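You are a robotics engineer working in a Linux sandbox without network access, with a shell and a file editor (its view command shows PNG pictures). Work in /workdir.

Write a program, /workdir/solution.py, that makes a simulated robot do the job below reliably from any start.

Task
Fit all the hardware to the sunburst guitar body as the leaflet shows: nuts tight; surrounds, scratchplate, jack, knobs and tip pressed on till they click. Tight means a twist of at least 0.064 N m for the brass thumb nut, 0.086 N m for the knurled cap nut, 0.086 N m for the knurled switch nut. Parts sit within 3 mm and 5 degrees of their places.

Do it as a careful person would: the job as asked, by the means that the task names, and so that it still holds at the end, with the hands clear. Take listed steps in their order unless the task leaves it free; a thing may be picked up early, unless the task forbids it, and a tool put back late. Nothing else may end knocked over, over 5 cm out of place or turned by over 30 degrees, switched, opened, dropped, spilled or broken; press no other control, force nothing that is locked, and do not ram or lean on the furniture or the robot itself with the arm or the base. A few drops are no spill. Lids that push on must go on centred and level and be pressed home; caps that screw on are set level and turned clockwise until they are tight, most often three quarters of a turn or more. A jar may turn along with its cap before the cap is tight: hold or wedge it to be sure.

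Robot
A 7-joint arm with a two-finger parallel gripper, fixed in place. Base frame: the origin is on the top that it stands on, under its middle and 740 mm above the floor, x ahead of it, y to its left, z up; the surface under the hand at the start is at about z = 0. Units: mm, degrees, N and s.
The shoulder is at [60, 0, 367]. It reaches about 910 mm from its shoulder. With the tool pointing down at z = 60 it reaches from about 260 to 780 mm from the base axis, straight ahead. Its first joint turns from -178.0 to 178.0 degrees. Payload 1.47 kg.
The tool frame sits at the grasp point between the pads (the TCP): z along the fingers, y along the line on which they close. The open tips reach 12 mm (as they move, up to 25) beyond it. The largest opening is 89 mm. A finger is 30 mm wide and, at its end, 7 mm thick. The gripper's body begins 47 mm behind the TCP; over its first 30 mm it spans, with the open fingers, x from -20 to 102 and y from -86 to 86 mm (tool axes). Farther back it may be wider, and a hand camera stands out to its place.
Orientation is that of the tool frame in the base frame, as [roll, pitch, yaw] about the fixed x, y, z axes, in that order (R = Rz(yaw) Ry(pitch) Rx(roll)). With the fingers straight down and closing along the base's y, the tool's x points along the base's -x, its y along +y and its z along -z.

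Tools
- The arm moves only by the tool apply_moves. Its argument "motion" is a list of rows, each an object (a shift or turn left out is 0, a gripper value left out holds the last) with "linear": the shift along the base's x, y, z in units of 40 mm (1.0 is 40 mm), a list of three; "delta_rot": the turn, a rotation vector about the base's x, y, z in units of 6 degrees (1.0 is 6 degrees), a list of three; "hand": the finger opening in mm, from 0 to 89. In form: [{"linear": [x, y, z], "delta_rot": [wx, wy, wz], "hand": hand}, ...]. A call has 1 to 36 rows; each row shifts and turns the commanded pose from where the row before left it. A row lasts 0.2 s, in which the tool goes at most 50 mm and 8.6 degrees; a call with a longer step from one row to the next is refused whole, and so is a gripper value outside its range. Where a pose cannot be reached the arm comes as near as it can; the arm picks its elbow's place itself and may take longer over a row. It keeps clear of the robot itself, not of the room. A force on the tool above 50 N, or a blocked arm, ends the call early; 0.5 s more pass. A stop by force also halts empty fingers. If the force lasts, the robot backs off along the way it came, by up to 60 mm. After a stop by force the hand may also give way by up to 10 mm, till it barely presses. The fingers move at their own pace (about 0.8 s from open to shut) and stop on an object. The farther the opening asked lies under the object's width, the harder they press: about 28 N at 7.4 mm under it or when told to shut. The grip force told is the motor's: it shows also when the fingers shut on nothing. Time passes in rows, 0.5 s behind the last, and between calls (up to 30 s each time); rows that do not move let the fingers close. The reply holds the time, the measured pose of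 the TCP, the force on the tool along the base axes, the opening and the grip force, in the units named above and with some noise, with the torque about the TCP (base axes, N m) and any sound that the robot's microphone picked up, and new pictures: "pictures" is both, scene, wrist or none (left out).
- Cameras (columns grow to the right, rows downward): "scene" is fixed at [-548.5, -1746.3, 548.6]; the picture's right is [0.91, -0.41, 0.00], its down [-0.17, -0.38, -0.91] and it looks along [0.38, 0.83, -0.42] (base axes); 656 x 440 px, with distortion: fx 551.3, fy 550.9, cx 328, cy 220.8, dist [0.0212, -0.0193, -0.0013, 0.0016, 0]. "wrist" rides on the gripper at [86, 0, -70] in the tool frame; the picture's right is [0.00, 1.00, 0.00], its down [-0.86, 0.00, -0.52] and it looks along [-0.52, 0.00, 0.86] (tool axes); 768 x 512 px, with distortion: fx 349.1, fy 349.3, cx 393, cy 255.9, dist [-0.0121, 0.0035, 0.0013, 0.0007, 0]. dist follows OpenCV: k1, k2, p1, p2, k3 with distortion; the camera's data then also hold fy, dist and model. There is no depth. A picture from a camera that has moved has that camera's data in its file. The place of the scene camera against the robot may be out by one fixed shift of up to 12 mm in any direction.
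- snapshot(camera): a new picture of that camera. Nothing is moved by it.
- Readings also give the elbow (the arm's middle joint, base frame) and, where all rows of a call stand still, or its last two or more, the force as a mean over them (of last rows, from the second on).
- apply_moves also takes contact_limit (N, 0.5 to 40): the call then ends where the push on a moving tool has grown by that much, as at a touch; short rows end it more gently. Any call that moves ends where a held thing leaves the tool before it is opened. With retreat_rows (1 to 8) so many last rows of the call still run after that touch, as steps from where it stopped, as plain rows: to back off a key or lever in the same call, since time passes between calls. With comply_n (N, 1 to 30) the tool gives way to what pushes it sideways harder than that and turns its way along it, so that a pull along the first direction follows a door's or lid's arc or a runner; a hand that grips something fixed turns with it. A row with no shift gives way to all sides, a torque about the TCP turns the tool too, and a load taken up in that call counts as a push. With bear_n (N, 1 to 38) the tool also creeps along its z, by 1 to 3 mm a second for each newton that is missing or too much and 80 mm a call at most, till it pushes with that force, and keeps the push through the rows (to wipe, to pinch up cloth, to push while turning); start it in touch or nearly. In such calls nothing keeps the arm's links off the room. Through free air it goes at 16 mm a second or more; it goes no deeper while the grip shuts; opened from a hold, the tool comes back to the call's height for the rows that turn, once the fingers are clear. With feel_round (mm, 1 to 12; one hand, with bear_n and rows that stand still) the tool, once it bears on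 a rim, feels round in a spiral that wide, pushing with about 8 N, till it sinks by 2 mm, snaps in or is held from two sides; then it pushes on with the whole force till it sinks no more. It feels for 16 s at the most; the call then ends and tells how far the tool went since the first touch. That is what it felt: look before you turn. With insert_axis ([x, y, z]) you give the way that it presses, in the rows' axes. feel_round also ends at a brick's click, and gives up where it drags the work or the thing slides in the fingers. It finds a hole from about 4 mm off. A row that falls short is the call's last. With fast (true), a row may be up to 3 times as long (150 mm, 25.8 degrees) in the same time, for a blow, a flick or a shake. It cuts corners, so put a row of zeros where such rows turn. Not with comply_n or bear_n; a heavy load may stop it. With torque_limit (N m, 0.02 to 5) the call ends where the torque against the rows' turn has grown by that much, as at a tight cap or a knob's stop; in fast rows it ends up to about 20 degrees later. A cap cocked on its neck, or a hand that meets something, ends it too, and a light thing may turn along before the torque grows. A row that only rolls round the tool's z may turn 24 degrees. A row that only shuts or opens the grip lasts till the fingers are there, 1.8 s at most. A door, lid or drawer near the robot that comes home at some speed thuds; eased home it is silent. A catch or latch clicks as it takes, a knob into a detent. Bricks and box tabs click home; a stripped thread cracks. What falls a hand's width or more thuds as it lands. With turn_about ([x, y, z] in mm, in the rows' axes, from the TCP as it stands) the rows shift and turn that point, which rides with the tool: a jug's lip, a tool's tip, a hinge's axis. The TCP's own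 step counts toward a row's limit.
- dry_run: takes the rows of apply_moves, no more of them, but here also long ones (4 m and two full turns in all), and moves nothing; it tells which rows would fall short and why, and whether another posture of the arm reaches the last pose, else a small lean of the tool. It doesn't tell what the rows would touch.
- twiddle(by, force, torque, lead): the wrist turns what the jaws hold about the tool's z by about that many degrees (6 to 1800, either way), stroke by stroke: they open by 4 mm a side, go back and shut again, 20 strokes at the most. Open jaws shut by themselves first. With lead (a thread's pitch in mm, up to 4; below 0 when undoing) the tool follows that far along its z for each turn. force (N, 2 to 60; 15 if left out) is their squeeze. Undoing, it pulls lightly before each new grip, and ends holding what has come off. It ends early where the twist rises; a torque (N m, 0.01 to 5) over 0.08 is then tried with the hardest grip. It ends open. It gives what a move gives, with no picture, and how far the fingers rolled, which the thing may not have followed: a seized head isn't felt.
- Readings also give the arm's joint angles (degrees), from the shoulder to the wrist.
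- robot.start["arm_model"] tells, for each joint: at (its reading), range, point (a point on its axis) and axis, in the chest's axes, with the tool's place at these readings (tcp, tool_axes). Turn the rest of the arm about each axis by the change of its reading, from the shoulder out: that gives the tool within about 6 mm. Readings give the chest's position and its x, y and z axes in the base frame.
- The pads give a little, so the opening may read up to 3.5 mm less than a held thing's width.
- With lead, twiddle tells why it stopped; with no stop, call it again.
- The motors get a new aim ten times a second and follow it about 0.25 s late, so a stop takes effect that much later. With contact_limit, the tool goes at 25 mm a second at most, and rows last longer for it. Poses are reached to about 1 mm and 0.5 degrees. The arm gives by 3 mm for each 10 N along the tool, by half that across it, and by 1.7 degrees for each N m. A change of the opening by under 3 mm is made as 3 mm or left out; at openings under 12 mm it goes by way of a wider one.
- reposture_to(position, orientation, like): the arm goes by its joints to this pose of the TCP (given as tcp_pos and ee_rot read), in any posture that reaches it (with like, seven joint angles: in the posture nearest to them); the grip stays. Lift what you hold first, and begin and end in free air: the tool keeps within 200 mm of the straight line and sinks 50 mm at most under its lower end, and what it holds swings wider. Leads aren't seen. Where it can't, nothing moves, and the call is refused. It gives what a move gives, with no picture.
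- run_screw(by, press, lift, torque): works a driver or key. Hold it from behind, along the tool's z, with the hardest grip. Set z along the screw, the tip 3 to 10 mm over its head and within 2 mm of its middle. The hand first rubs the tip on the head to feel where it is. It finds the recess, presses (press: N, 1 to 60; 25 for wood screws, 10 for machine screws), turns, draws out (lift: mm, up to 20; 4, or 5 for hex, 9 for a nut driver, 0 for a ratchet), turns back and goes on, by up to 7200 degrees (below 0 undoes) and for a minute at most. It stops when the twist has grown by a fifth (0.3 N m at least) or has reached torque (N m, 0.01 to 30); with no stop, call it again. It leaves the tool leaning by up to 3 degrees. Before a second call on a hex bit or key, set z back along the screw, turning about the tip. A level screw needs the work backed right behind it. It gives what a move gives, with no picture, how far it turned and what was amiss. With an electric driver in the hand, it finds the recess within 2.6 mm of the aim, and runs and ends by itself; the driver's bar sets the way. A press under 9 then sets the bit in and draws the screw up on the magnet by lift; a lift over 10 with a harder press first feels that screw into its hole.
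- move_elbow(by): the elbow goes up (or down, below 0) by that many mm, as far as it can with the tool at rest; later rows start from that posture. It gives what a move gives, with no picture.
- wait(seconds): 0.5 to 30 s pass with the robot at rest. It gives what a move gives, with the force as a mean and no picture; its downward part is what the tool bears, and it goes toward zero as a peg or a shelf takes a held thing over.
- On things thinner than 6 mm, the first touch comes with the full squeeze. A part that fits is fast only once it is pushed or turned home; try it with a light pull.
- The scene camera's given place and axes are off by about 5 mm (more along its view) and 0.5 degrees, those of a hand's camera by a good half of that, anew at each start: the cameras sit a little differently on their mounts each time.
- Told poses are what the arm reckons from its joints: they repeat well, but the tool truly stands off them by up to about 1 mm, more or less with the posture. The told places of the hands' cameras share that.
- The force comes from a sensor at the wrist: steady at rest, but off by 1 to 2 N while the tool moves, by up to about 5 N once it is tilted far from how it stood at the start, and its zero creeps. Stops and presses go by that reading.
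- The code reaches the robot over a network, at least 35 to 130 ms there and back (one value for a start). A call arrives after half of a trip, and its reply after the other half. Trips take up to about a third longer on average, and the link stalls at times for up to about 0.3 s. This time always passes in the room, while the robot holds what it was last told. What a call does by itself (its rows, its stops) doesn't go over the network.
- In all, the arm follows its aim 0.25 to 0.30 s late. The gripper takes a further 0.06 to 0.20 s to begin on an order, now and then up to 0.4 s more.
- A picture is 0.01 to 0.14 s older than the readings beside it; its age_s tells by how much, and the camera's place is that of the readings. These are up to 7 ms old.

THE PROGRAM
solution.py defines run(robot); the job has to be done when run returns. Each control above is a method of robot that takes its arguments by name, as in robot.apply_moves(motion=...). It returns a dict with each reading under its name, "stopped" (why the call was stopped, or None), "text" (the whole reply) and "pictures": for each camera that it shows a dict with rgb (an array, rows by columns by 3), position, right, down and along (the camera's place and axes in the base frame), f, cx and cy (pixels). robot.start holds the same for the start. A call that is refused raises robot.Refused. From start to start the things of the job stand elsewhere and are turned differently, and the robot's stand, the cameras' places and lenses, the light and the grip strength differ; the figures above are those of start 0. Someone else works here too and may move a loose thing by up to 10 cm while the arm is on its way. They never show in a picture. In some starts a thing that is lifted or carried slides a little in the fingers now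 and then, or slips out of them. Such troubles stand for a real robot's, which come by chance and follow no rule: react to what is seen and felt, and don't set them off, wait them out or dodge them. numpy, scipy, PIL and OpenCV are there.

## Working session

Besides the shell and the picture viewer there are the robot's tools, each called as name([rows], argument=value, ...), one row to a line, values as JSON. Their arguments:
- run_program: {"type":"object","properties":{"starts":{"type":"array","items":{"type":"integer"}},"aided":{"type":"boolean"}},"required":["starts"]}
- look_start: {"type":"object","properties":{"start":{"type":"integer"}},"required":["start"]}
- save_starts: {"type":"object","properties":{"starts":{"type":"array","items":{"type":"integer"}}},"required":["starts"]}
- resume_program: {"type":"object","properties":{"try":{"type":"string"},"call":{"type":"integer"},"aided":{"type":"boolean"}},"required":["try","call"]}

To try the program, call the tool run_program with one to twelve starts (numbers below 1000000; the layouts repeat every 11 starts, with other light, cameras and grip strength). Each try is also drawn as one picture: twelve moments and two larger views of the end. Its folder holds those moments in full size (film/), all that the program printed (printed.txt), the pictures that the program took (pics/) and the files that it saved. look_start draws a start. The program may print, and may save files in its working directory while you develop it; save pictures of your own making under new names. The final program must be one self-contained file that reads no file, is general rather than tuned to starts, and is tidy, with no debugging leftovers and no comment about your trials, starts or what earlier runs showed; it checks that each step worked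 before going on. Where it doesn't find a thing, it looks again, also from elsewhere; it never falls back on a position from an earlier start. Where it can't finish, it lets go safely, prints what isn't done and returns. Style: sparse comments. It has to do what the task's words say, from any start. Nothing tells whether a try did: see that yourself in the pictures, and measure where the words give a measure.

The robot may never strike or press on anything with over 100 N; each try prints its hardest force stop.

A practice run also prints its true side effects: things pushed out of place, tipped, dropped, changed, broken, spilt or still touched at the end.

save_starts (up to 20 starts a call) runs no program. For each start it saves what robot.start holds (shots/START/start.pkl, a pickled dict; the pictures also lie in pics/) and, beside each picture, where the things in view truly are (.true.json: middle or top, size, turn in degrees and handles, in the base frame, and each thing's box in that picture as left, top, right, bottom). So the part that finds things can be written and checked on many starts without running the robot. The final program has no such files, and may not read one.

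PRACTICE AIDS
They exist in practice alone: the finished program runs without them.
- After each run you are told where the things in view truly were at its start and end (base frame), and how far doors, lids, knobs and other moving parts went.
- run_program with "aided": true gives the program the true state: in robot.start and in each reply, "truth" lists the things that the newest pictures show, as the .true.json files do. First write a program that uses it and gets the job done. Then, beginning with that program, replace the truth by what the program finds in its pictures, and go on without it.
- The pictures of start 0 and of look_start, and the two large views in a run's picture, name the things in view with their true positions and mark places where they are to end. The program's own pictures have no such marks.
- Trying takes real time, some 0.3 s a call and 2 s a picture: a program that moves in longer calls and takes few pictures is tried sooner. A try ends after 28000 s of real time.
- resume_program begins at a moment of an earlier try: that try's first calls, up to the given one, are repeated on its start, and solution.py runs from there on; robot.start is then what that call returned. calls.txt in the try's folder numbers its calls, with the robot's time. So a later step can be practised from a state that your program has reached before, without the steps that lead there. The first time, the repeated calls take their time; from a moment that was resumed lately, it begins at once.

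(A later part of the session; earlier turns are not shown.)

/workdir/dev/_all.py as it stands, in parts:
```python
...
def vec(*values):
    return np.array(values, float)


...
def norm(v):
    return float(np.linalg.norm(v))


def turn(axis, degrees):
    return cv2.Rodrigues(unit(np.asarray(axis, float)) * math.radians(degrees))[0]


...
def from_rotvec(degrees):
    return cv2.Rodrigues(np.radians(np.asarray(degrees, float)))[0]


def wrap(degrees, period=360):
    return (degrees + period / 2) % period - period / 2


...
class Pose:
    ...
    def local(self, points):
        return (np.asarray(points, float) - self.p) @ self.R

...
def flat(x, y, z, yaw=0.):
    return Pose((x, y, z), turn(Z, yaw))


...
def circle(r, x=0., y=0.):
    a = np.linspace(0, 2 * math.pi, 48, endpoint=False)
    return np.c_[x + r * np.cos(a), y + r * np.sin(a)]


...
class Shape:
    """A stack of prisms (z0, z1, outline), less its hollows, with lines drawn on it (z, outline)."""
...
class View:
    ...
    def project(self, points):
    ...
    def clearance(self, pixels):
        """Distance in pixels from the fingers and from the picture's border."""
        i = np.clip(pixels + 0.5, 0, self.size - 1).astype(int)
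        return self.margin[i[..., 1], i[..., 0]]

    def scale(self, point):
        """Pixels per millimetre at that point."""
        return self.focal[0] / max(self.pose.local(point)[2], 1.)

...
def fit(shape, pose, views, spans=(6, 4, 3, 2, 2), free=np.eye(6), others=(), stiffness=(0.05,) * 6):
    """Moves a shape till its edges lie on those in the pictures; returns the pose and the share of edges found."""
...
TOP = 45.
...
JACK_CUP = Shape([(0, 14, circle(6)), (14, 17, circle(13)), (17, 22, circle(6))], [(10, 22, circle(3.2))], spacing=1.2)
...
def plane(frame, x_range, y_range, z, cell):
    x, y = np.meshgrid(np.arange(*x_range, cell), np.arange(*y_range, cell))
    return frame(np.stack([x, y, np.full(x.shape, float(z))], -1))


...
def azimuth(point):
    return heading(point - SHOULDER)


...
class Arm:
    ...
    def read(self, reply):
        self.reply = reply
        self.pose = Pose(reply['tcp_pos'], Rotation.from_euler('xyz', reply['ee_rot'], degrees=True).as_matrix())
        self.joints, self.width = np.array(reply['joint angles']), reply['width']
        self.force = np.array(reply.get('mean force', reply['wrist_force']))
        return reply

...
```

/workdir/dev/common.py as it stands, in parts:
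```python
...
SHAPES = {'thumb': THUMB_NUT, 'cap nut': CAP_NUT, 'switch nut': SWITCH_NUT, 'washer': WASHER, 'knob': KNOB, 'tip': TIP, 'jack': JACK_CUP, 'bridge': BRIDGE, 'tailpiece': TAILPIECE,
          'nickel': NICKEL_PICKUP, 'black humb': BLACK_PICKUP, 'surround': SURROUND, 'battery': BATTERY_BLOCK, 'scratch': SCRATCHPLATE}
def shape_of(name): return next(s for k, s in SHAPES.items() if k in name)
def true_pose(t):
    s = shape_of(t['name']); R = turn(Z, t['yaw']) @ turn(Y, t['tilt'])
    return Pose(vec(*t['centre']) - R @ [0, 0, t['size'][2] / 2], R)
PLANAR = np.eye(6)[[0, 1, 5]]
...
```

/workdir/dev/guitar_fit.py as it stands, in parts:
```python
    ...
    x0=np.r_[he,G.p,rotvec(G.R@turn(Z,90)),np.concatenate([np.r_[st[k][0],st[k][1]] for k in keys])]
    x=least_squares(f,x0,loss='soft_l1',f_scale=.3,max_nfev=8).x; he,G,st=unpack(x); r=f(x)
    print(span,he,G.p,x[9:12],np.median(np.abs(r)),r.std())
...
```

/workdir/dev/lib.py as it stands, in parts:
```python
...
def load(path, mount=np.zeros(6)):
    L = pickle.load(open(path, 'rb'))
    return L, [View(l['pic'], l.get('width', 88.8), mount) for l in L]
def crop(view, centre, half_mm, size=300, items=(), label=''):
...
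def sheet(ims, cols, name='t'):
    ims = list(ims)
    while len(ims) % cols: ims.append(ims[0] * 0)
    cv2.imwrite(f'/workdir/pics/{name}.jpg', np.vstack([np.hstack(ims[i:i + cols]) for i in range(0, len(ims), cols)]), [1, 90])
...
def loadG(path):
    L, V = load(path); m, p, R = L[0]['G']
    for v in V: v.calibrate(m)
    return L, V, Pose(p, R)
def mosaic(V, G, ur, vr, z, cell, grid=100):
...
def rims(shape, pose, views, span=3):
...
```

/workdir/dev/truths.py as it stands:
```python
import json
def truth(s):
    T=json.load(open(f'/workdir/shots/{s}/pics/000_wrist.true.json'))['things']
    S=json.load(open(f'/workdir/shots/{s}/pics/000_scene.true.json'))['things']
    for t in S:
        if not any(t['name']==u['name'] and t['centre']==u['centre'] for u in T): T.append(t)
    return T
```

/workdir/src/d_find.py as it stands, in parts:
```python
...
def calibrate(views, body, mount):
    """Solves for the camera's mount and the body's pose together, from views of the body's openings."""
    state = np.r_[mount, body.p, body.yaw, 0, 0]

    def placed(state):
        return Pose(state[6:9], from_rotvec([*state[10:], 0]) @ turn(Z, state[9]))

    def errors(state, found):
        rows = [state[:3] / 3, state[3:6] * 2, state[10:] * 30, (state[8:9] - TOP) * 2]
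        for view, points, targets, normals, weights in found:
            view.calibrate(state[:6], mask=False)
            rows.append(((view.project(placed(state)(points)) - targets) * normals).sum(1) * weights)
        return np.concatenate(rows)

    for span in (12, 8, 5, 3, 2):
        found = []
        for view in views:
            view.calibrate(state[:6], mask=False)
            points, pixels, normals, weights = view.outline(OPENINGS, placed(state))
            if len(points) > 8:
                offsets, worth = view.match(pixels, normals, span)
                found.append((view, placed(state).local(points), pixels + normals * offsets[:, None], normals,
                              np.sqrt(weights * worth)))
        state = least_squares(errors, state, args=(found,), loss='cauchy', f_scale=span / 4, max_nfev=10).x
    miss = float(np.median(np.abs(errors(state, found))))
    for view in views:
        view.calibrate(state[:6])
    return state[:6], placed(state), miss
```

run_program(starts=[0,1,2,4,5,6,7,8,9,10], aided=true)

```text
start 0: the program ran to its end; ended at 107 s after 70 calls; force stops 0; side effects: none; picture: runs/020_start0/film.png
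truly, at the start (base frame, mm): guitar bridge middle [36.0, -245.0, 7.0], turned 120.0 degrees; guitar tailpiece middle [370.0, -140.0, 7.0], turned -91.0 degrees; nickel humbucker middle [291.0, 432.0, 13.0], turned 80.0 degrees; blue block battery middle [528.0, -243.0, 9.0], turned 82.0 degrees; black switch washer middle [313.0, -304.0, 18.0], turned -90.0 degrees; brass thumb nut middle [283.0, -239.0, 13.0], turned -81.0 degrees; knurled cap nut middle [261.0, -200.0, 23.0], turned -90.0 degrees; brass thumb nut middle [210.0, -280.0, 13.0], turned -93.0 degrees; knurled cap nut middle [246.0, -272.0, 16.0], turned -85.0 degrees; cream pickup surround middle [470.0, 500.0, 4.0], turned 28.0 degrees; cream scratchplate middle [451.0, -272.0, 7.0], turned 104.0 degrees; knurled switch nut middle [330.0, -199.0, 17.0], turned -86.0 degrees; amber switch tip middle [524.0, -305.0, 6.0], turned -138.0 degrees; gold volume knob middle [459.0, -293.0, 21.0], turned 173.0 degrees; gold volume knob middle [265.0, -151.0, 8.0], turned 129.0 degrees; black tone knob middle [552.0, -139.0, 8.0], turned -115.0 degrees
truly, at the end (base frame, mm): guitar bridge middle [36.0, -245.0, 7.0], turned 120.0 degrees; guitar tailpiece middle [370.0, -140.0, 7.0], turned -91.0 degrees; nickel humbucker middle [291.0, 432.0, 13.0], turned 80.0 degrees; blue block battery middle [528.0, -243.0, 9.0], turned 82.0 degrees; black switch washer middle [313.0, -304.0, 18.0], turned -90.0 degrees; brass thumb nut middle [283.0, -239.0, 13.0], turned -81.0 degrees; knurled cap nut middle [261.0, -200.0, 23.0], turned -90.0 degrees; brass thumb nut middle [210.0, -280.0, 13.0], turned -93.0 degrees; knurled cap nut middle [246.0, -272.0, 16.0], turned -85.0 degrees; cream pickup surround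 middle [470.0, 500.0, 4.0], turned 28.0 degrees; cream scratchplate middle [451.0, -272.0, 7.0], turned 104.0 degrees; gold volume knob middle [459.0, -293.0, 21.0], turned 173.0 degrees; gold volume knob middle [265.0, -151.0, 8.0], turned 129.0 degrees; black tone knob middle [552.0, -139.0, 8.0], turned -115.0 degrees; black tone knob middle [157.0, -250.0, 8.0], turned 125.0 degrees; round jack cup middle [337.0, -243.0, 21.0], turned 21.0 degrees

start 1: the program ran to its end; ended at 107 s after 73 calls; force stops 0; side effects: none; picture: runs/020_start1/film.png
truly, at the start (base frame, mm): guitar bridge middle [205.0, -130.0, 7.0], turned -88.0 degrees; guitar tailpiece middle [360.0, -165.0, 7.0], turned 89.0 degrees; blue block battery middle [405.0, -396.0, 9.0], turned -112.0 degrees; knurled cap nut middle [249.0, -249.0, 19.0], turned -102.0 degrees; brass thumb nut middle [151.0, -290.0, 13.0], turned -103.0 degrees; knurled cap nut middle [217.0, -286.0, 16.0], turned -114.0 degrees; cream pickup surround middle [505.0, 427.0, 4.0], turned -58.0 degrees; cream scratchplate middle [518.0, -228.0, 7.0], turned 132.0 degrees; knurled switch nut middle [295.0, -229.0, 14.0], turned -79.0 degrees; amber switch tip middle [409.0, -116.0, 6.0], turned -67.0 degrees; gold volume knob middle [336.0, -387.0, 8.0], turned -106.0 degrees; gold volume knob middle [266.0, -178.0, 18.0], turned 87.0 degrees; black tone knob middle [368.0, -219.0, 8.0], turned -25.0 degrees; black tone knob middle [427.0, -328.0, 8.0], turned -58.0 degrees; round jack cup middle [396.0, -267.0, 11.0], turned -20.0 degrees; guitar body leaflet middle [546.0, 110.0, 133.0], turned -90.0 degrees
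truly, at the end (base frame, mm): guitar bridge middle [205.0, -130.0, 7.0], turned -88.0 degrees; guitar tailpiece middle [360.0, -165.0, 7.0], turned 89.0 degrees; blue block battery middle [405.0, -396.0, 9.0], turned -112.0 degrees; black switch washer middle [286.0, -301.0, 15.0], turned -93.0 degrees; brass thumb nut middle [175.0, -232.0, 13.0], turned -100.0 degrees; knurled cap nut middle [249.0, -249.0, 19.0], turned -102.0 degrees; brass thumb nut middle [151.0, -290.0, 13.0], turned -103.0 degrees; knurled cap nut middle [217.0, -286.0, 16.0], turned -114.0 degrees; cream pickup surround middle [505.0, 427.0, 4.0], turned -58.0 degrees; cream scratchplate middle [518.0, -228.0, 7.0], turned 132.0 degrees; knurled switch nut middle [295.0, -229.0, 14.0], turned -79.0 degrees; gold volume knob middle [336.0, -387.0, 8.0], turned -106.0 degrees; gold volume knob middle [266.0, -178.0, 18.0], turned 87.0 degrees; black tone knob middle [368.0, -219.0, 8.0], turned -25.0 degrees; black tone knob middle [427.0, -328.0, 8.0], turned -58.0 degrees; round jack cup middle [396.0, -267.0, 11.0], turned -20.0 degrees

start 2: the program ran to its end; ended at 100 s after 66 calls; force stops 0; side effects: none; picture: runs/020_start2/film.png
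truly, at the start (base frame, mm): guitar bridge middle [580.0, -50.0, 7.0], turned -49.0 degrees; guitar tailpiece middle [367.0, 14.0, 7.0], turned -90.0 degrees; nickel humbucker middle [183.0, 563.0, 13.0], turned -166.0 degrees; black humbucker middle [274.0, 681.0, 13.0], turned 120.0 degrees; blue block battery middle [496.0, 9.0, 9.0], turned 6.0 degrees; black switch washer middle [313.0, -154.0, 18.0], turned -90.0 degrees; knurled cap nut middle [253.0, -87.0, 16.0], turned -106.0 degrees; brass thumb nut middle [199.0, -135.0, 13.0], turned -87.0 degrees; knurled cap nut middle [257.0, -127.0, 16.0], turned -97.0 degrees; cream scratchplate middle [470.0, -168.0, 7.0], turned 138.0 degrees; knurled switch nut middle [300.0, -68.0, 14.0], turned -94.0 degrees; amber switch tip middle [144.0, -127.0, 6.0], turned -165.0 degrees; gold volume knob middle [528.0, -62.0, 8.0], turned 23.0 degrees; gold volume knob middle [369.0, -241.0, 8.0], turned 86.0 degrees; black tone knob middle [489.0, -125.0, 8.0], turned 26.0 degrees; black tone knob middle [344.0, -94.0, 18.0], turned 94.0 degrees
truly, at the end (base frame, mm): guitar bridge middle [580.0, -50.0, 7.0], turned -49.0 degrees; guitar tailpiece middle [367.0, 14.0, 7.0], turned -90.0 degrees; nickel humbucker middle [183.0, 563.0, 13.0], turned -166.0 degrees; black humbucker middle [274.0, 681.0, 13.0], turned 120.0 degrees; blue block battery middle [496.0, 9.0, 9.0], turned 6.0 degrees; black switch washer middle [313.0, -154.0, 18.0], turned -90.0 degrees; brass thumb nut middle [207.0, -84.0, 13.0], turned -85.0 degrees; knurled cap nut middle [253.0, -87.0, 16.0], turned -106.0 degrees; brass thumb nut middle [199.0, -135.0, 13.0], turned -87.0 degrees; knurled cap nut middle [257.0, -127.0, 16.0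], turned -97.0 degrees; cream scratchplate middle [470.0, -168.0, 7.0], turned 138.0 degrees; knurled switch nut middle [300.0, -68.0, 14.0], turned -94.0 degrees; amber switch tip middle [144.0, -127.0, 6.0], turned -165.0 degrees; gold volume knob middle [528.0, -62.0, 8.0], turned 23.0 degrees; gold volume knob middle [369.0, -241.0, 8.0], turned 86.0 degrees; black tone knob middle [489.0, -125.0, 8.0], turned 26.0 degrees

start 4: the program ran to its end; ended at 100 s after 63 calls; force stops 0; side effects: none; picture: runs/020_start4/film.png
truly, at the start (base frame, mm): guitar bridge middle [326.0, -164.0, 7.0], turned -136.0 degrees; guitar tailpiece middle [318.0, 125.0, 7.0], turned -42.0 degrees; nickel humbucker middle [36.0, 680.0, 13.0], turned -13.0 degrees; blue block battery middle [474.0, 257.0, 9.0], turned -136.0 degrees; black switch washer middle [413.0, -12.0, 15.0], turned -42.0 degrees; brass thumb nut middle [307.0, -60.0, 13.0], turned -22.0 degrees; knurled cap nut middle [378.0, 16.0, 16.0], turned -21.0 degrees; knurled cap nut middle [339.0, -18.0, 16.0], turned -24.0 degrees; cream pickup surround middle [-277.0, 416.0, 4.0], turned -18.0 degrees; cream scratchplate middle [505.0, 156.0, 7.0], turned -155.0 degrees; knurled switch nut middle [366.0, 65.0, 14.0], turned -59.0 degrees; amber switch tip middle [498.0, 141.0, 19.0], turned 60.0 degrees; gold volume knob middle [512.0, 270.0, 8.0], turned -169.0 degrees; gold volume knob middle [450.0, -32.0, 8.0], turned -9.0 degrees; black tone knob middle [476.0, 116.0, 21.0], turned -101.0 degrees; black tone knob middle [257.0, 62.0, 8.0], turned 142.0 degrees
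truly, at the end (base frame, mm): guitar bridge middle [326.0, -164.0, 7.0], turned -136.0 degrees; guitar tailpiece middle [318.0, 125.0, 7.0], turned -42.0 degrees; nickel humbucker middle [36.0, 680.0, 13.0], turned -13.0 degrees; blue block battery middle [474.0, 257.0, 9.0], turned -136.0 degrees; black switch washer middle [413.0, -12.0, 15.0], turned -42.0 degrees; brass thumb nut middle [307.0, -60.0, 13.0], turned -22.0 degrees; knurled cap nut middle [378.0, 16.0, 16.0], turned -21.0 degrees; brass thumb nut middle [354.0, -82.0, 13.0], turned -53.0 degrees; knurled cap nut middle [339.0, -18.0, 16.0], turned -24.0 degrees; cream pickup surround middle [-277.0, 416.0, 4.0], turned -18.0 degrees; cream scratchplate middle [505.0, 156.0, 7.0], turned -155.0 degrees; knurled switch nut middle [366.0, 65.0, 14.0], turned -59.0 degrees; amber switch tip middle [498.0, 141.0, 19.0], turned 60.0 degrees; gold volume knob middle [512.0, 270.0, 8.0], turned -169.0 degrees; gold volume knob middle [450.0, -32.0, 8.0], turned -9.0 degrees; black tone knob middle [476.0, 116.0, 21.0], turned -101.0 degrees

start 5: the program ran to its end; ended at 110 s after 70 calls; force stops 0; side effects: none; picture: runs/020_start5/film.png
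truly, at the start (base frame, mm): guitar bridge middle [269.0, 80.0, 7.0], turned 143.0 degrees; guitar tailpiece middle [550.0, 295.0, 7.0], turned 4.0 degrees; nickel humbucker middle [-58.0, 475.0, 13.0], turned 167.0 degrees; black humbucker middle [-275.0, 478.0, 13.0], turned 128.0 degrees; blue block battery middle [500.0, 242.0, 9.0], turned 133.0 degrees; black switch washer middle [458.0, 31.0, 15.0], turned -43.0 degrees; brass thumb nut middle [341.0, 52.0, 13.0], turned -46.0 degrees; knurled cap nut middle [348.0, 2.0, 19.0], turned -67.0 degrees; brass thumb nut middle [378.0, -61.0, 13.0], turned -47.0 degrees; knurled cap nut middle [400.0, -30.0, 23.0], turned -45.0 degrees; cream pickup surround middle [-23.0, 673.0, 4.0], turned -161.0 degrees; cream scratchplate middle [539.0, 107.0, 7.0], turned -48.0 degrees; knurled switch nut middle [417.0, 72.0, 14.0], turned -40.0 degrees; amber switch tip middle [493.0, 200.0, 6.0], turned -72.0 degrees; gold volume knob middle [305.0, -78.0, 8.0], turned -18.0 degrees; gold volume knob middle [367.0, 104.0, 18.0], turned -63.0 degrees
truly, at the end (base frame, mm): guitar bridge middle [269.0, 80.0, 7.0], turned 143.0 degrees; guitar tailpiece middle [550.0, 295.0, 7.0], turned 4.0 degrees; black humbucker middle [-275.0, 478.0, 13.0], turned 128.0 degrees; blue block battery middle [500.0, 242.0, 9.0], turned 133.0 degrees; black switch washer middle [458.0, 31.0, 15.0], turned -43.0 degrees; brass thumb nut middle [341.0, 52.0, 13.0], turned -46.0 degrees; knurled cap nut middle [348.0, 2.0, 19.0], turned -67.0 degrees; brass thumb nut middle [378.0, -61.0, 13.0], turned -47.0 degrees; knurled cap nut middle [400.0, -30.0, 23.0], turned -45.0 degrees; cream pickup surround middle [-23.0, 673.0, 4.0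], turned -161.0 degrees; cream scratchplate middle [539.0, 107.0, 7.0], turned -48.0 degrees; knurled switch nut middle [417.0, 72.0, 14.0], turned -40.0 degrees; gold volume knob middle [305.0, -78.0, 8.0], turned -18.0 degrees; gold volume knob middle [367.0, 104.0, 18.0], turned -63.0 degrees; black tone knob middle [461.0, 113.0, 12.0], turned 133.0 degrees; black tone knob middle [291.0, -132.0, 8.0], turned 29.0 degrees

start 6: the program ran to its end; ended at 106 s after 70 calls; force stops 0; side effects: none; picture: runs/020_start6/film.png
truly, at the start (base frame, mm): guitar bridge middle [241.0, 60.0, 7.0], turned -51.0 degrees; guitar tailpiece middle [441.0, 231.0, 7.0], turned 151.0 degrees; nickel humbucker middle [-56.0, 652.0, 13.0], turned -145.0 degrees; black humbucker middle [87.0, 680.0, 13.0], turned -90.0 degrees; blue block battery middle [498.0, 184.0, 9.0], turned -51.0 degrees; black switch washer middle [436.0, 6.0, 18.0], turned -45.0 degrees; brass thumb nut middle [300.0, -10.0, 13.0], turned -24.0 degrees; knurled cap nut middle [348.0, 1.0, 19.0], turned -61.0 degrees; brass thumb nut middle [402.0, 56.0, 17.0], turned -13.0 degrees; knurled cap nut middle [383.0, -15.0, 16.0], turned -43.0 degrees; cream scratchplate middle [607.0, 93.0, 7.0], turned 128.0 degrees; knurled switch nut middle [363.0, 80.0, 21.0], turned -45.0 degrees; amber switch tip middle [534.0, 161.0, 6.0], turned -38.0 degrees; gold volume knob middle [335.0, 115.0, 8.0], turned 147.0 degrees; gold volume knob middle [399.0, 117.0, 25.0], turned 40.0 degrees; black tone knob middle [555.0, 88.0, 8.0], turned -126.0 degrees
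truly, at the end (base frame, mm): guitar bridge middle [241.0, 60.0, 7.0], turned -51.0 degrees; guitar tailpiece middle [441.0, 231.0, 7.0], turned 151.0 degrees; nickel humbucker middle [-56.0, 652.0, 13.0], turned -145.0 degrees; black humbucker middle [87.0, 680.0, 13.0], turned -90.0 degrees; blue block battery middle [498.0, 184.0, 9.0], turned -51.0 degrees; black switch washer middle [436.0, 6.0, 18.0], turned -45.0 degrees; brass thumb nut middle [300.0, -10.0, 13.0], turned -24.0 degrees; knurled cap nut middle [348.0, 1.0, 19.0], turned -61.0 degrees; brass thumb nut middle [402.0, 56.0, 17.0], turned -13.0 degrees; knurled cap nut middle [383.0, -15.0, 16.0], turned -43.0 degrees; cream scratchplate middle [607.0, 93.0, 7.0], turned 128.0 degrees; knurled switch nut middle [363.0, 80.0, 21.0], turned -45.0 degrees; gold volume knob middle [335.0, 115.0, 8.0], turned 147.0 degrees; gold volume knob middle [399.0, 117.0, 25.0], turned 40.0 degrees; black tone knob middle [555.0, 88.0, 8.0], turned -126.0 degrees; round jack cup middle [370.0, -156.0, 11.0], turned 104.0 degrees

start 7: the program ran to its end; ended at 100 s after 69 calls; force stops 0; side effects: none; picture: runs/020_start7/film.png
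truly, at the start (base frame, mm): guitar bridge middle [205.0, -82.0, 7.0], turned -87.0 degrees; guitar tailpiece middle [618.0, -120.0, 7.0], turned 53.0 degrees; blue block battery middle [405.0, -93.0, 9.0], turned -104.0 degrees; black switch washer middle [313.0, -254.0, 18.0], turned -90.0 degrees; brass thumb nut middle [209.0, -174.0, 13.0], turned -121.0 degrees; knurled cap nut middle [352.0, -160.0, 16.0], turned -76.0 degrees; knurled cap nut middle [294.0, -206.0, 16.0], turned -74.0 degrees; cream pickup surround middle [336.0, 457.0, 4.0], turned 25.0 degrees; cream scratchplate middle [462.0, -241.0, 7.0], turned -112.0 degrees; knurled switch nut middle [279.0, -146.0, 14.0], turned -83.0 degrees; amber switch tip middle [482.0, -76.0, 6.0], turned 67.0 degrees; gold volume knob middle [239.0, -60.0, 12.0], turned -175.0 degrees; gold volume knob middle [354.0, -241.0, 21.0], turned 133.0 degrees; black tone knob middle [160.0, -230.0, 8.0], turned -156.0 degrees; black tone knob middle [311.0, -99.0, 8.0], turned 91.0 degrees; round jack cup middle [458.0, -259.0, 24.0], turned 54.0 degrees
truly, at the end (base frame, mm): guitar bridge middle [205.0, -82.0, 7.0], turned -87.0 degrees; guitar tailpiece middle [618.0, -120.0, 7.0], turned 53.0 degrees; blue block battery middle [405.0, -93.0, 9.0], turned -104.0 degrees; black switch washer middle [313.0, -254.0, 18.0], turned -90.0 degrees; brass thumb nut middle [209.0, -174.0, 13.0], turned -121.0 degrees; knurled cap nut middle [352.0, -160.0, 16.0], turned -76.0 degrees; brass thumb nut middle [212.0, -236.0, 13.0], turned -87.0 degrees; knurled cap nut middle [294.0, -206.0, 16.0], turned -74.0 degrees; cream scratchplate middle [462.0, -241.0, 7.0], turned -112.0 degrees; knurled switch nut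 middle [279.0, -146.0, 14.0], turned -83.0 degrees; amber switch tip middle [482.0, -76.0, 6.0], turned 67.0 degrees; gold volume knob middle [239.0, -60.0, 12.0], turned -175.0 degrees; gold volume knob middle [354.0, -241.0, 21.0], turned 133.0 degrees; black tone knob middle [160.0, -230.0, 8.0], turned -156.0 degrees; black tone knob middle [311.0, -99.0, 8.0], turned 91.0 degrees; round jack cup middle [458.0, -259.0, 24.0], turned 54.0 degrees

start 8: the program ran to its end; ended at 107 s after 70 calls; force stops 0; side effects: none; picture: runs/020_start8/film.png
truly, at the start (base frame, mm): guitar bridge middle [310.0, 128.0, 7.0], turned 142.0 degrees; guitar tailpiece middle [375.0, 141.0, 7.0], turned 137.0 degrees; black humbucker middle [-74.0, 633.0, 13.0], turned 114.0 degrees; blue block battery middle [578.0, 331.0, 9.0], turned -144.0 degrees; black switch washer middle [436.0, 6.0, 18.0], turned -45.0 degrees; brass thumb nut middle [337.0, -40.0, 16.0], turned -37.0 degrees; knurled cap nut middle [363.0, 28.0, 16.0], turned -39.0 degrees; knurled cap nut middle [389.0, -20.0, 19.0], turned -50.0 degrees; cream scratchplate middle [559.0, 114.0, 7.0], turned 51.0 degrees; knurled switch nut middle [363.0, 80.0, 21.0], turned -45.0 degrees; amber switch tip middle [409.0, 83.0, 16.0], turned -65.0 degrees; gold volume knob middle [563.0, 181.0, 8.0], turned -73.0 degrees; gold volume knob middle [462.0, -20.0, 8.0], turned -156.0 degrees; black tone knob middle [556.0, 41.0, 8.0], turned 161.0 degrees; black tone knob middle [563.0, 361.0, 8.0], turned -106.0 degrees; round jack cup middle [453.0, 229.0, 11.0], turned 177.0 degrees
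truly, at the end (base frame, mm): guitar bridge middle [310.0, 128.0, 7.0], turned 142.0 degrees; guitar tailpiece middle [375.0, 141.0, 7.0], turned 137.0 degrees; black humbucker middle [-74.0, 633.0, 13.0], turned 114.0 degrees; blue block battery middle [578.0, 331.0, 9.0], turned -144.0 degrees; black switch washer middle [436.0, 6.0, 18.0], turned -45.0 degrees; brass thumb nut middle [337.0, -40.0, 16.0], turned -37.0 degrees; knurled cap nut middle [363.0, 28.0, 16.0], turned -39.0 degrees; brass thumb nut middle [316.0, 6.0, 13.0], turned -36.0 degrees; knurled cap nut middle [389.0, -20.0, 19.0], turned -50.0 degrees; cream scratchplate middle [559.0, 114.0, 7.0], turned 51.0 degrees; knurled switch nut middle [363.0, 80.0, 21.0], turned -45.0 degrees; amber switch tip middle [409.0, 83.0, 16.0], turned -65.0 degrees; gold volume knob middle [563.0, 181.0, 8.0], turned -73.0 degrees; gold volume knob middle [462.0, -20.0, 8.0], turned -156.0 degrees; black tone knob middle [556.0, 41.0, 8.0], turned 161.0 degrees; round jack cup middle [453.0, 229.0, 11.0], turned 177.0 degrees

start 9: the program ran to its end; ended at 102 s after 65 calls; force stops 0; side effects: none; picture: runs/020_start9/film.png
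truly, at the start (base frame, mm): guitar bridge middle [543.0, 265.0, 7.0], turned 151.0 degrees; guitar tailpiece middle [290.0, 110.0, 7.0], turned -45.0 degrees; nickel humbucker middle [1.0, 538.0, 13.0], turned -72.0 degrees; black humbucker middle [-208.0, 345.0, 13.0], turned 74.0 degrees; blue block battery middle [406.0, 196.0, 9.0], turned 64.0 degrees; black switch washer middle [401.0, -29.0, 18.0], turned -45.0 degrees; brass thumb nut middle [333.0, -54.0, 13.0], turned -33.0 degrees; knurled cap nut middle [306.0, 15.0, 16.0], turned -35.0 degrees; knurled cap nut middle [272.0, -23.0, 16.0], turned -42.0 degrees; cream scratchplate middle [484.0, 107.0, 7.0], turned -60.0 degrees; knurled switch nut middle [382.0, 35.0, 14.0], turned -32.0 degrees; amber switch tip middle [520.0, 80.0, 19.0], turned 90.0 degrees; gold volume knob middle [446.0, 128.0, 12.0], turned -92.0 degrees; gold volume knob middle [289.0, 66.0, 8.0], turned -159.0 degrees; black tone knob middle [351.0, -2.0, 21.0], turned -154.0 degrees; black tone knob middle [592.0, 247.0, 8.0], turned -98.0 degrees
truly, at the end (base frame, mm): guitar bridge middle [543.0, 265.0, 7.0], turned 151.0 degrees; guitar tailpiece middle [290.0, 110.0, 7.0], turned -45.0 degrees; nickel humbucker middle [1.0, 538.0, 13.0], turned -72.0 degrees; blue block battery middle [406.0, 196.0, 9.0], turned 64.0 degrees; black switch washer middle [401.0, -29.0, 18.0], turned -45.0 degrees; brass thumb nut middle [333.0, -54.0, 13.0], turned -33.0 degrees; knurled cap nut middle [306.0, 15.0, 16.0], turned -35.0 degrees; brass thumb nut middle [297.0, -79.0, 16.0], turned -50.0 degrees; knurled cap nut middle [272.0, -23.0, 16.0], turned -42.0 degrees; cream scratchplate middle [484.0, 107.0, 7.0], turned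 -60.0 degrees; knurled switch nut middle [382.0, 35.0, 14.0], turned -32.0 degrees; amber switch tip middle [520.0, 80.0, 19.0], turned 90.0 degrees; gold volume knob middle [446.0, 128.0, 12.0], turned -92.0 degrees; gold volume knob middle [289.0, 66.0, 8.0], turned -159.0 degrees; black tone knob middle [351.0, -2.0, 21.0], turned -154.0 degrees; black tone knob middle [592.0, 247.0, 8.0], turned -98.0 degrees

start 10: the program ran to its end; ended at 103 s after 64 calls; force stops 0; side effects: none; picture: runs/020_start10/film.png
truly, at the start (base frame, mm): guitar bridge middle [521.0, 278.0, 7.0], turned 3.0 degrees; guitar tailpiece middle [258.0, 133.0, 7.0], turned -39.0 degrees; nickel humbucker middle [-214.0, 531.0, 13.0], turned -42.0 degrees; black humbucker middle [-191.0, 232.0, 13.0], turned 64.0 degrees; blue block battery middle [342.0, 198.0, 9.0], turned 46.0 degrees; black switch washer middle [366.0, 6.0, 18.0], turned -45.0 degrees; cream pickup surround middle [-151.0, 620.0, 4.0], turned -118.0 degrees; cream scratchplate middle [429.0, 158.0, 7.0], turned -48.0 degrees; knurled switch nut middle [334.0, 97.0, 14.0], turned -75.0 degrees; amber switch tip middle [394.0, 5.0, 19.0], turned 2.0 degrees; gold volume knob middle [230.0, 143.0, 12.0], turned 52.0 degrees; gold volume knob middle [486.0, 7.0, 8.0], turned -135.0 degrees; black tone knob middle [472.0, 72.0, 8.0], turned -90.0 degrees; black tone knob middle [439.0, 238.0, 8.0], turned -1.0 degrees; round jack cup middle [508.0, 103.0, 11.0], turned -119.0 degrees; purple plug middle [469.0, -63.0, 10.0], turned 162.0 degrees
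truly, at the end (base frame, mm): guitar bridge middle [521.0, 278.0, 7.0], turned 3.0 degrees; guitar tailpiece middle [258.0, 133.0, 7.0], turned -39.0 degrees; nickel humbucker middle [-214.0, 531.0, 13.0], turned -42.0 degrees; black humbucker middle [-191.0, 232.0, 13.0], turned 64.0 degrees; blue block battery middle [342.0, 198.0, 9.0], turned 46.0 degrees; black switch washer middle [366.0, 6.0, 18.0], turned -45.0 degrees; brass thumb nut middle [320.0, 54.0, 17.0], turned -50.0 degrees; knurled cap nut middle [320.0, -14.0, 16.0], turned -35.0 degrees; cream pickup surround middle [-151.0, 620.0, 4.0], turned -118.0 degrees; cream scratchplate middle [429.0, 158.0, 7.0], turned -48.0 degrees; knurled switch nut middle [334.0, 97.0, 14.0], turned -75.0 degrees; amber switch tip middle [394.0, 5.0, 19.0], turned 2.0 degrees; gold volume knob middle [230.0, 143.0, 12.0], turned 52.0 degrees; gold volume knob middle [486.0, 7.0, 8.0], turned -135.0 degrees; black tone knob middle [472.0, 72.0, 8.0], turned -90.0 degrees; black tone knob middle [439.0, 238.0, 8.0], turned -1.0 degrees
```

```bash
cd /workdir; for s in 0 1 2 4 5 6 7 8 9 10; do echo "-- $s"; cat runs/020_start$s/out.txt | cut -c1-170; done
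```

```text
-- 0
G [-1.14 -5.12 -2.13 -0.    0.07  0.05] [335.74 118.23  45.03] -90.21250944800902 8 28.8
25 107.2
real time 116
-- 1
G [-2.69  2.51 -4.54  0.01  0.4  -0.4 ] [285.05 118.59  45.36] -89.4788807425494 8 24.9
26 107.2
real time 111
-- 2
G [-0.25  4.21  0.47  0.38  0.14  0.16] [334.08 267.16  46.28] -89.82138060740104 8 26.8
24 100.4
real time 105
-- 4
G [ 0.09  3.   -1.68 -0.    0.2  -0.24] [117.34 284.    44.75] -44.89099984586783 8 25.4
22 100.4
real time 112
-- 5
G [ 0.16 -0.58  2.61 -0.23  0.27 -0.1 ] [153.73 320.88  44.59] -44.957112156351016 8 27.6
24 110.4
real time 115
-- 6
G [-0.11  2.79 -3.74 -0.17  0.25 -0.09] [154.39 320.1   44.73] -44.869782477610244 8 25.5
24 105.7
real time 112
-- 7
G [-1.88  0.55 -0.38 -0.14  0.05 -0.03] [334.6  167.79  44.58] -89.94290774275906 8 24.8
25 99.6
real time 111
-- 8
G [-2.24 -0.51  4.02  0.5  -0.08 -0.11] [151.55 319.5   47.11] -44.849130427534554 8 25.4
24 106.6
real time 111
-- 9
G [ 2.54  1.5  -3.6   0.06 -0.11  0.11] [117.36 285.39  44.59] -45.130346113825375 8 24.5
22 102.2
real time 112
-- 10
G [-0.39  1.44  1.37 -0.02  0.37 -0.41] [ 82.08 320.62  44.71] -44.96517512609632 8 25.7
22 103.1
real time 108
```

```bash
cd /workdir; ln -sfn 019_start3 runs/020_start3
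cat > dev/mktruth.py <<'E'
exec(open('/workdir/dev/lib.py').read())
from truths import truth
TT={}
for s in range(11):
    L=pickle.load(open(f'runs/020_start{s}/log.pkl','rb')); m,p,R=L[0]['G']; G=Pose(p,R); B=flat(*p[:2],0,G.yaw)
    seen={}
    for t in truth(s)+[t for l in L for t in l['truth']]:
        k=(t['name'],tuple(np.round(vec(*t['centre'])/4)))
        if not any(u['name']==t['name'] and norm(vec(*u['centre'])-t['centre'])<5 for u in seen.values()): seen[k]=t
    T=list(seen.values()); parts=[t for t in T if any(k in t['name'] for k in SHAPES) and 'headstock' not in t['name']]
    TT[s]=T
    odd=[]
    for t in parts:
        c=vec(*t['centre']); d=max(abs(c[0]-2.5)-137.5,abs(c[1]-42.5)-172.5); f=t['foot_top_z'][0]
        if t['tilt'] or d<70 or f not in(0,10) or azimuth(c)>112: odd.append(f"{t['name'].split()[-2][:5]}-{t['name'].split()[-1][:5]}(t{t['tilt']:.0f} z{f:.0f}"+(f" d{d:.0f}" if d<70 else '')+(f" az{azimuth(c):.0f}" if azimuth(c)>112 else '')+')')
    uv=B.local([t['centre'] for t in parts])
    print(s,len(parts),'u',uv[:,0].min().round(),uv[:,0].max().round(),'v',uv[:,1].min().round(),uv[:,1].max().round(),' '.join(odd))
    if s in(0,3,5): print('    ',[(t['name'],B.local(t['centre']).round().tolist(),t['size'],round(wrap(t['yaw']-G.yaw))) for t in T if t not in parts])
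pickle.dump(TT,open('dev/truth.pkl','wb'))
print([t for t in TT[0] if 'jack' in t['name']])
E
PYTHONPATH=dev python3 dev/mktruth.py
```

```text
Traceback (most recent call last):
  File "/workdir/dev/mktruth.py", line 1, in <module>
    exec(open('/workdir/dev/lib.py').read())
    ~~~~^^^^^^^^^^^^^^^^^^^^^^^^^^^^^^^^^^^^
  File "<string>", line 5, in <module>
  File "/workdir/dev/_all.py", line 5, in <module>
    import cv2
ModuleNotFoundError: No module named 'cv2'
```

```bash
cd /workdir; python3 dev/mktruth.py
```

```text
0 20 u -396.0 423.0 v -298.0 217.0 switc-washe(t0 z17) cap-nut(t0 z17) switc-nut(t23 z10) switc-tip(t90 z0) volum-knob(t0 z13)
     []
1 20 u -434.0 516.0 v -233.0 230.0 guita-bridg(t0 z0 d65) cap-nut(t28 z10) switc-tip(t90 z0) switc-washe(t14 z10)
2 19 u -414.0 508.0 v -191.0 245.0 switc-washe(t0 z17) thumb-nut(t0 z10 d59) switc-tip(t90 z0 d4) thumb-nut(t0 z10 d67)
3 20 u -386.0 468.0 v -223.0 239.0 black-humbu(t0 z0 az118) switc-washe(t0 z17) picku-surro(t0 z0 az132) switc-tip(t90 z0) volum-knob(t21 z9) picku-surro(t0 z0 az115)
     [('sunburst guitar body', [9.0, -2.0, 36.0], [404.0, 295.0, 66.0], 0), ('guitar body leaflet', [8.0, 260.0, 133.0], [420.0, 193.0, 265.0], 0), ('grey stock carton', [479.0, 260.0, 17.0], [64.0, 44.0, 34.0], -2), ('yellow stock carton', [479.0, 323.0, 20.0], [54.0, 44.0, 40.0], 3), ('red stock carton', [554.0, 260.0, 15.0], [54.0, 44.0, 30.0], 1), ('brown stock carton', [555.0, 324.0, 22.0], [58.0, 44.0, 44.0], 6), ('purple plug', [545.0, -159.0, 10.0], [22.0, 16.0, 20.0], 153), ('black plug', [591.0, -158.0, 10.0], [22.0, 16.0, 20.0], 147), ('white plug', [638.0, -158.0, 10.0], [22.0, 16.0, 20.0], 140), ('red plug', [683.0, -158.0, 10.0], [22.0, 16.0, 20.0], 140)]
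4 20 u -373.0 464.0 v -221.0 269.0 switc-washe(t15 z10) picku-surro(t0 z0 az129) switc-tip(t90 z11) tone-knob(t0 z13) black-humbu(t0 z0 az116)
5 20 u -414.0 429.0 v -223.0 262.0 black-humbu(t0 z0 az125) switc-washe(t14 z10) cap-nut(t27 z10) cap-nut(t0 z17) switc-tip(t90 z0) picku-surro(t0 z0 az123) tone-knob(t90 z-3)
     [('sunburst guitar body', [9.0, -1.0, 36.0], [404.0, 295.0, 66.0], 0), ('guitar body leaflet', [8.0, 260.0, 133.0], [420.0, 193.0, 265.0], 0), ('grey stock carton', [479.0, 259.0, 17.0], [64.0, 44.0, 34.0], -2), ('yellow stock carton', [479.0, 323.0, 20.0], [54.0, 44.0, 40.0], 3), ('purple plug', [544.0, -160.0, 10.0], [22.0, 16.0, 20.0], 153)]
6 20 u -430.0 489.0 v -239.0 208.0 switc-washe(t0 z17) cap-nut(t26 z10) thumb-nut(t26 z10) switc-nut(t0 z17) switc-tip(t90 z-3) volum-knob(t0 z17) picku-surro(t0 z0 az128) picku-surro(t0 z0 az123) tone-knob(t74 z-5)
7 20 u -445.0 427.0 v -277.0 283.0 guita-bridg(t0 z0 d65) switc-washe(t0 z17) thumb-nut(t0 z10 d69) switc-tip(t90 z0) volum-knob(t90 z-4) volum-knob(t20 z9) jack-cup(t0 z13)
8 20 u -381.0 483.0 v -197.0 320.0 switc-washe(t0 z17) thumb-nut(t22 z9) cap-nut(t28 z9) switc-nut(t0 z17) switc-tip(t90 z10) picku-surro(t0 z0 az112) picku-surro(t0 z0 az125)
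9 20 u -378.0 430.0 v -189.0 309.0 black-humbu(t0 z0 az128) switc-washe(t0 z17) switc-tip(t90 z11) volum-knob(t90 z-3) volum-knob(t180 z0) tone-knob(t20 z9) tone-knob(t180 z0) thumb-nut(t22 z9) picku-surro(t0 z0 az118)
10 20 u -376.0 507.0 v -256.0 280.0 nicke-humbu(t0 z0 az117) black-humbu(t0 z0 d56 az137) switc-washe(t0 z17) volum-knob(t87 z-6) thumb-nut(t24 z10)
[{'name': 'round jack cup', 'centre': [337.0, -243.0, 21.0], 'size': [26.0, 26.0, 22.0], 'yaw': 21.0, 'tilt': 0, 'foot_top_z': [10.0, 32.0]}]
```

```bash
cd /workdir
cat > dev/v5.py <<'E'
exec(open('/workdir/dev/lib.py').read())
TT=pickle.load(open('dev/truth.pkl','rb'))
src=open('src/d_find.py').read()
for w in (2,60):
  exec(src.replace('(state[8:9] - TOP) * 2]',f'(state[8:9] - TOP) * {w}]').replace("loss='cauchy'","loss='soft_l1'" if w>2 else "loss='cauchy'"))
  for s in (0,2,3,8,9):
    L,V,G=loadG(f'runs/020_start{s}/log.pkl')
    m,G,miss=calibrate(V[2:8],G,np.zeros(6))
    for v in V: v.calibrate(m)
    out=[]
    for key in ('scratch','surround'):
        t=[t for t in TT[s] if key in t['name']][0]; sh=shape_of(key); p0=true_pose(t); p0.p[2]=0
        vs=[v for v in V[8:] if v.clearance(v.project(p0(sh.points))).min()>2]
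        e=np.array([fit(sh,p0,[v],free=PLANAR)[0].p-p0.p for v in vs]); p,sc=fit(sh,p0,vs)
        out.append(f'{key} n{len(vs)} mean{e.mean(0)[:2]} sd{e.std(0)[:2]} z{p.p[2]:.1f} sc{sc:.2f}')
    print(w,s,m,G.p[2].round(1),round(miss,2),*out)
E
python3 dev/v5.py
```

```text
2 0 [-1.14 -5.13 -2.13 -0.    0.07  0.05] 45.0 0.32 scratch n5 mean[ 1.08 -1.9 ] sd[0.64 0.76] z1.2 sc0.69 surround n3 mean[1.42 0.52] sd[0.28 0.26] z0.6 sc0.68
2 2 [-0.26  4.21  0.47  0.38  0.14  0.17] 46.3 0.18 scratch n4 mean[0.57 0.01] sd[0.72 1.83] z2.4 sc0.56 surround n2 mean[ 0.38 -0.71] sd[0.84 0.12] z2.6 sc0.75
2 3 [-2.37 -3.74  3.8   0.06 -0.18 -0.07] 45.3 0.13 scratch n2 mean[2.45 0.33] sd[0.01 0.39] z0.5 sc0.75 surround n3 mean[-0.01  1.26] sd[0.16 0.29] z0.3 sc0.69
2 8 [-2.23 -0.51  4.02  0.49 -0.08 -0.12] 47.1 0.15 scratch n3 mean[-2.61 -0.34] sd[0.63 1.92] z2.6 sc0.70 surround n4 mean[-0.63 -2.16] sd[1.06 0.55] z2.5 sc0.62
2 9 [ 2.55  1.49 -3.61  0.06 -0.11  0.14] 44.6 0.27 scratch n3 mean[-1.28  0.91] sd[0.16 0.31] z0.6 sc0.74 surround n2 mean[-1.3  -0.13] sd[0.14 0.26] z0.2 sc0.63
60 0 [-1.08 -5.13 -1.96  0.    0.06  0.08] 45.0 0.34 scratch n5 mean[ 1.02 -1.93] sd[0.65 0.68] z1.1 sc0.68 surround n3 mean[1.42 0.46] sd[0.27 0.26] z0.4 sc0.67
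60 2 [-0.41  3.76  1.54  0.4   0.17  0.1 ] 45.0 0.21 scratch n4 mean[0.63 0.32] sd[0.56 1.25] z1.0 sc0.51 surround n2 mean[ 0.19 -0.34] sd[0.48 0.26] z1.4 sc0.74
60 3 [-2.39 -3.77  4.03  0.09 -0.17 -0.06] 45.0 0.13 scratch n2 mean[2.51 0.22] sd[0.   0.23] z0.2 sc0.75 surround n3 mean[-0.01  1.36] sd[0.1  0.25] z0.0 sc0.69
60 8 [-2.37 -0.99  5.1   0.51 -0.05 -0.1 ] 45.8 0.18 scratch n3 mean[-2.61 -0.53] sd[0.31 0.97] z1.3 sc0.68 surround n4 mean[-1.26 -1.58] sd[0.94 0.35] z1.1 sc0.62
60 9 [ 2.68  1.57 -3.87  0.04 -0.14  0.22] 45.0 0.27 scratch n3 mean[-1.3   0.89] sd[0.31 0.6 ] z1.1 sc0.66 surround n2 mean[-0.31  1.09] sd[0.93 0.98] z0.5 sc0.60
```

```bash
cd /workdir; python3 - <<'E'
s=open('/workdir/src/d_find.py').read()
s=s.replace("state = np.r_[mount, body.p, body.yaw, 0, 0]","state = np.r_[mount, body.p[:2], body.yaw]")
s=s.replace("return Pose(state[6:9], from_rotvec([*state[10:], 0]) @ turn(Z, state[9]))","return flat(state[6], state[7], TOP, state[8])")
s=s.replace("rows = [state[:3] / 3, state[3:6] * 2, state[10:] * 30, (state[8:9] - TOP) * 2]","rows = [state[:3] / 3, state[3:6] * 2]")
open('/workdir/src/d_find.py','w').write(s)
E
cat >> dev/lib.py <<'E'
TT = pickle.load(open('/workdir/dev/truth.pkl', 'rb'))
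def survey(s):
    L, V, G = loadG(f'/workdir/runs/020_start{s}/log.pkl'); f = f'/workdir/dev/cal{s}.pkl'
    if not os.path.exists(f):
        m, G, _ = calibrate(V[2:8], G, np.zeros(6)); pickle.dump((m, G.p, G.R), open(f, 'wb'))
    m, p, R = pickle.load(open(f, 'rb'))
    for v in V: v.calibrate(m)
    return V[2:], Pose(p, R)
def best_views(V, c, n=3, margin=12):
    return sorted([v for v in V if v.clearance(v.project(c)) > margin], key=lambda v: norm(v.pose.p - c))[:n]
E
cat > dev/v6.py <<'E'
exec(open('/workdir/dev/lib.py').read())
ims=[]
for s,keys in ((0,['jack','battery','switch nut']),(1,['jack','washer','cap nut']),(6,['tone','jack','thumb']),(9,['knob','battery']),(10,['volume','tip'])):
    V,G=survey(s)
    for k in keys:
        for t in TT[s]:
            if k in t['name'] and (t['tilt'] or k in('jack','battery','tip')):
                c=vec(*t['centre'])
                ims+=[crop(v,c,30 if k=='battery' else 22,138,label=f"{s} {t['name'][-10:]} {t['tilt']:.0f}") for v in best_views(V,c,4 if k in('jack','battery') else 2)]
sheet(ims,10)
E
python3 dev/v6.py
```

```text
(no output)
```

View /workdir/pics/t.jpg

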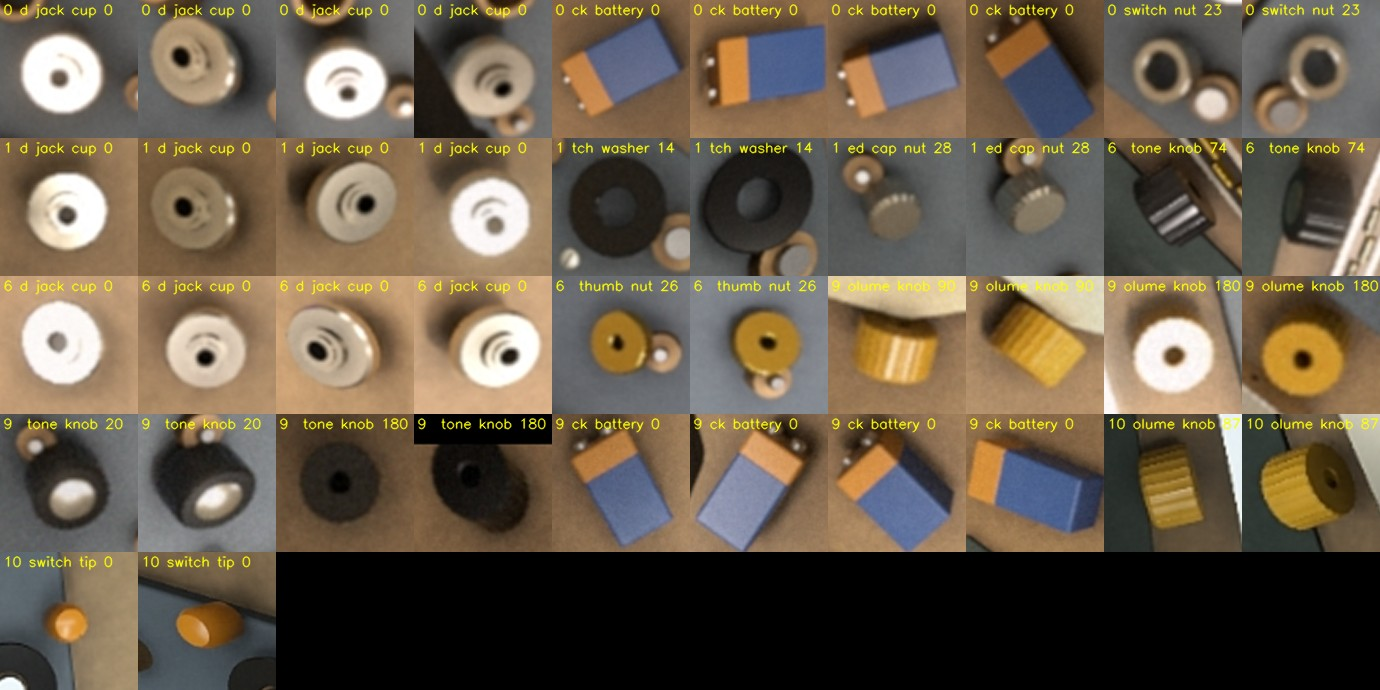

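```bash
cd /workdir; cat > dev/v7.py <<'E'
exec(open('/workdir/dev/lib.py').read())
def rect(v,F,z,xr,yr,k=6):
    P=plane(F,xr,yr,z,1/k); im=cv2.remap(v.rgb,*v.project(P).astype('f4').transpose(2,0,1),cv2.INTER_CUBIC)[::-1,:,::-1].copy()
    for x in range(math.ceil(xr[0]/10)*10,xr[1],10):
        for y in range(math.ceil(yr[0]/10)*10,yr[1],10): cv2.circle(im,(int((x-xr[0])*k),int((yr[1]-y)*k)-1),2 if x==y==0 else 1,(0,0,255),-1)
    return im
ims=[]
for s in (9,0):
    V,G=survey(s); t=[t for t in TT[s] if 'battery' in t['name']][0]; p=true_pose(t); p.p[2]=0
    ims+=[rect(v,p,17,(-32,32),(-22,22),5) for v in best_views(V,p.p,2)]
L,V,G=loadG('runs/011_start2/log.pkl'); c=vec(272,-10,11)
vs=best_views(V,c,8); p,sc=fit(Shape([(14,17,circle(13))],lines=[(22,circle(3.2))]),Pose(c-[0,0,11]),vs,(14,10,6,4,3,2,2),free=np.eye(6)[:2]); print(p.p,sc,[round(v.scale(c),1) for v in vs])
p,sc=fit(Shape([],lines=[(22,circle(3.2))],spacing=.7),p,vs,(6,4,3,2,2),free=np.eye(6)[:3]); print(p.p,sc); p.p[2]=0
rims(JACK_CUP,p,vs)
ims+=[cv2.resize(crop(v,c,22,320,[(JACK_CUP,p)] if i%2 else []),(320,320))[50:270] for i,v in enumerate(vs)]
sheet(ims,4)
# tray
for s in (0,3,5,8):
    V,G=survey(s); B=flat(*G.p[:2],45,G.yaw); im=mosaic(V[6:],B,(280,460),(-170,70),17,.5,20); cv2.imwrite(f'pics/tray{s}.jpg',im)
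cv2.imwrite('pics/t2.jpg',np.hstack([cv2.imread(f'pics/tray{s}.jpg') for s in (0,3,5,8)]))
E
python3 dev/v7.py
```

```text
[274.47  -8.92   0.  ] 0.37674864239056666 [np.float64(2.6), np.float64(2.1), np.float64(1.8), np.float64(1.8), np.float64(1.9), np.float64(1.7), np.float64(1.9), np.float64(1.6)]
[275.    -8.82   1.53] 0.4624340645423783
   s z=0 size=[12. 12.] c=[-0.  0.] n=152 worth=0.21 dr=0.22 dz=0.27
   s z=14 size=[26. 26.] c=[-0.  0.] n=332 worth=0.33 dr=-0.57 dz=-0.04
   s z=17 size=[26. 26.] c=[-0.  0.] n=635 worth=0.42 dr=-0.26 dz=0.91
   s z=17 size=[12. 12.] c=[-0.  0.] n=168 worth=0.32 dr=0.19 dz=1.44
   s z=22 size=[12. 12.] c=[-0.  0.] n=299 worth=0.27 dr=0.05 dz=-0.24
   h z=10 size=[6.4 6.4] c=[-0.  0.] n=16 worth=0.13 dr=-0.69 dz=-0.12
   h z=22 size=[6.4 6.4] c=[-0.  0.] n=160 worth=0.33 dr=-0.11 dz=0.44
```

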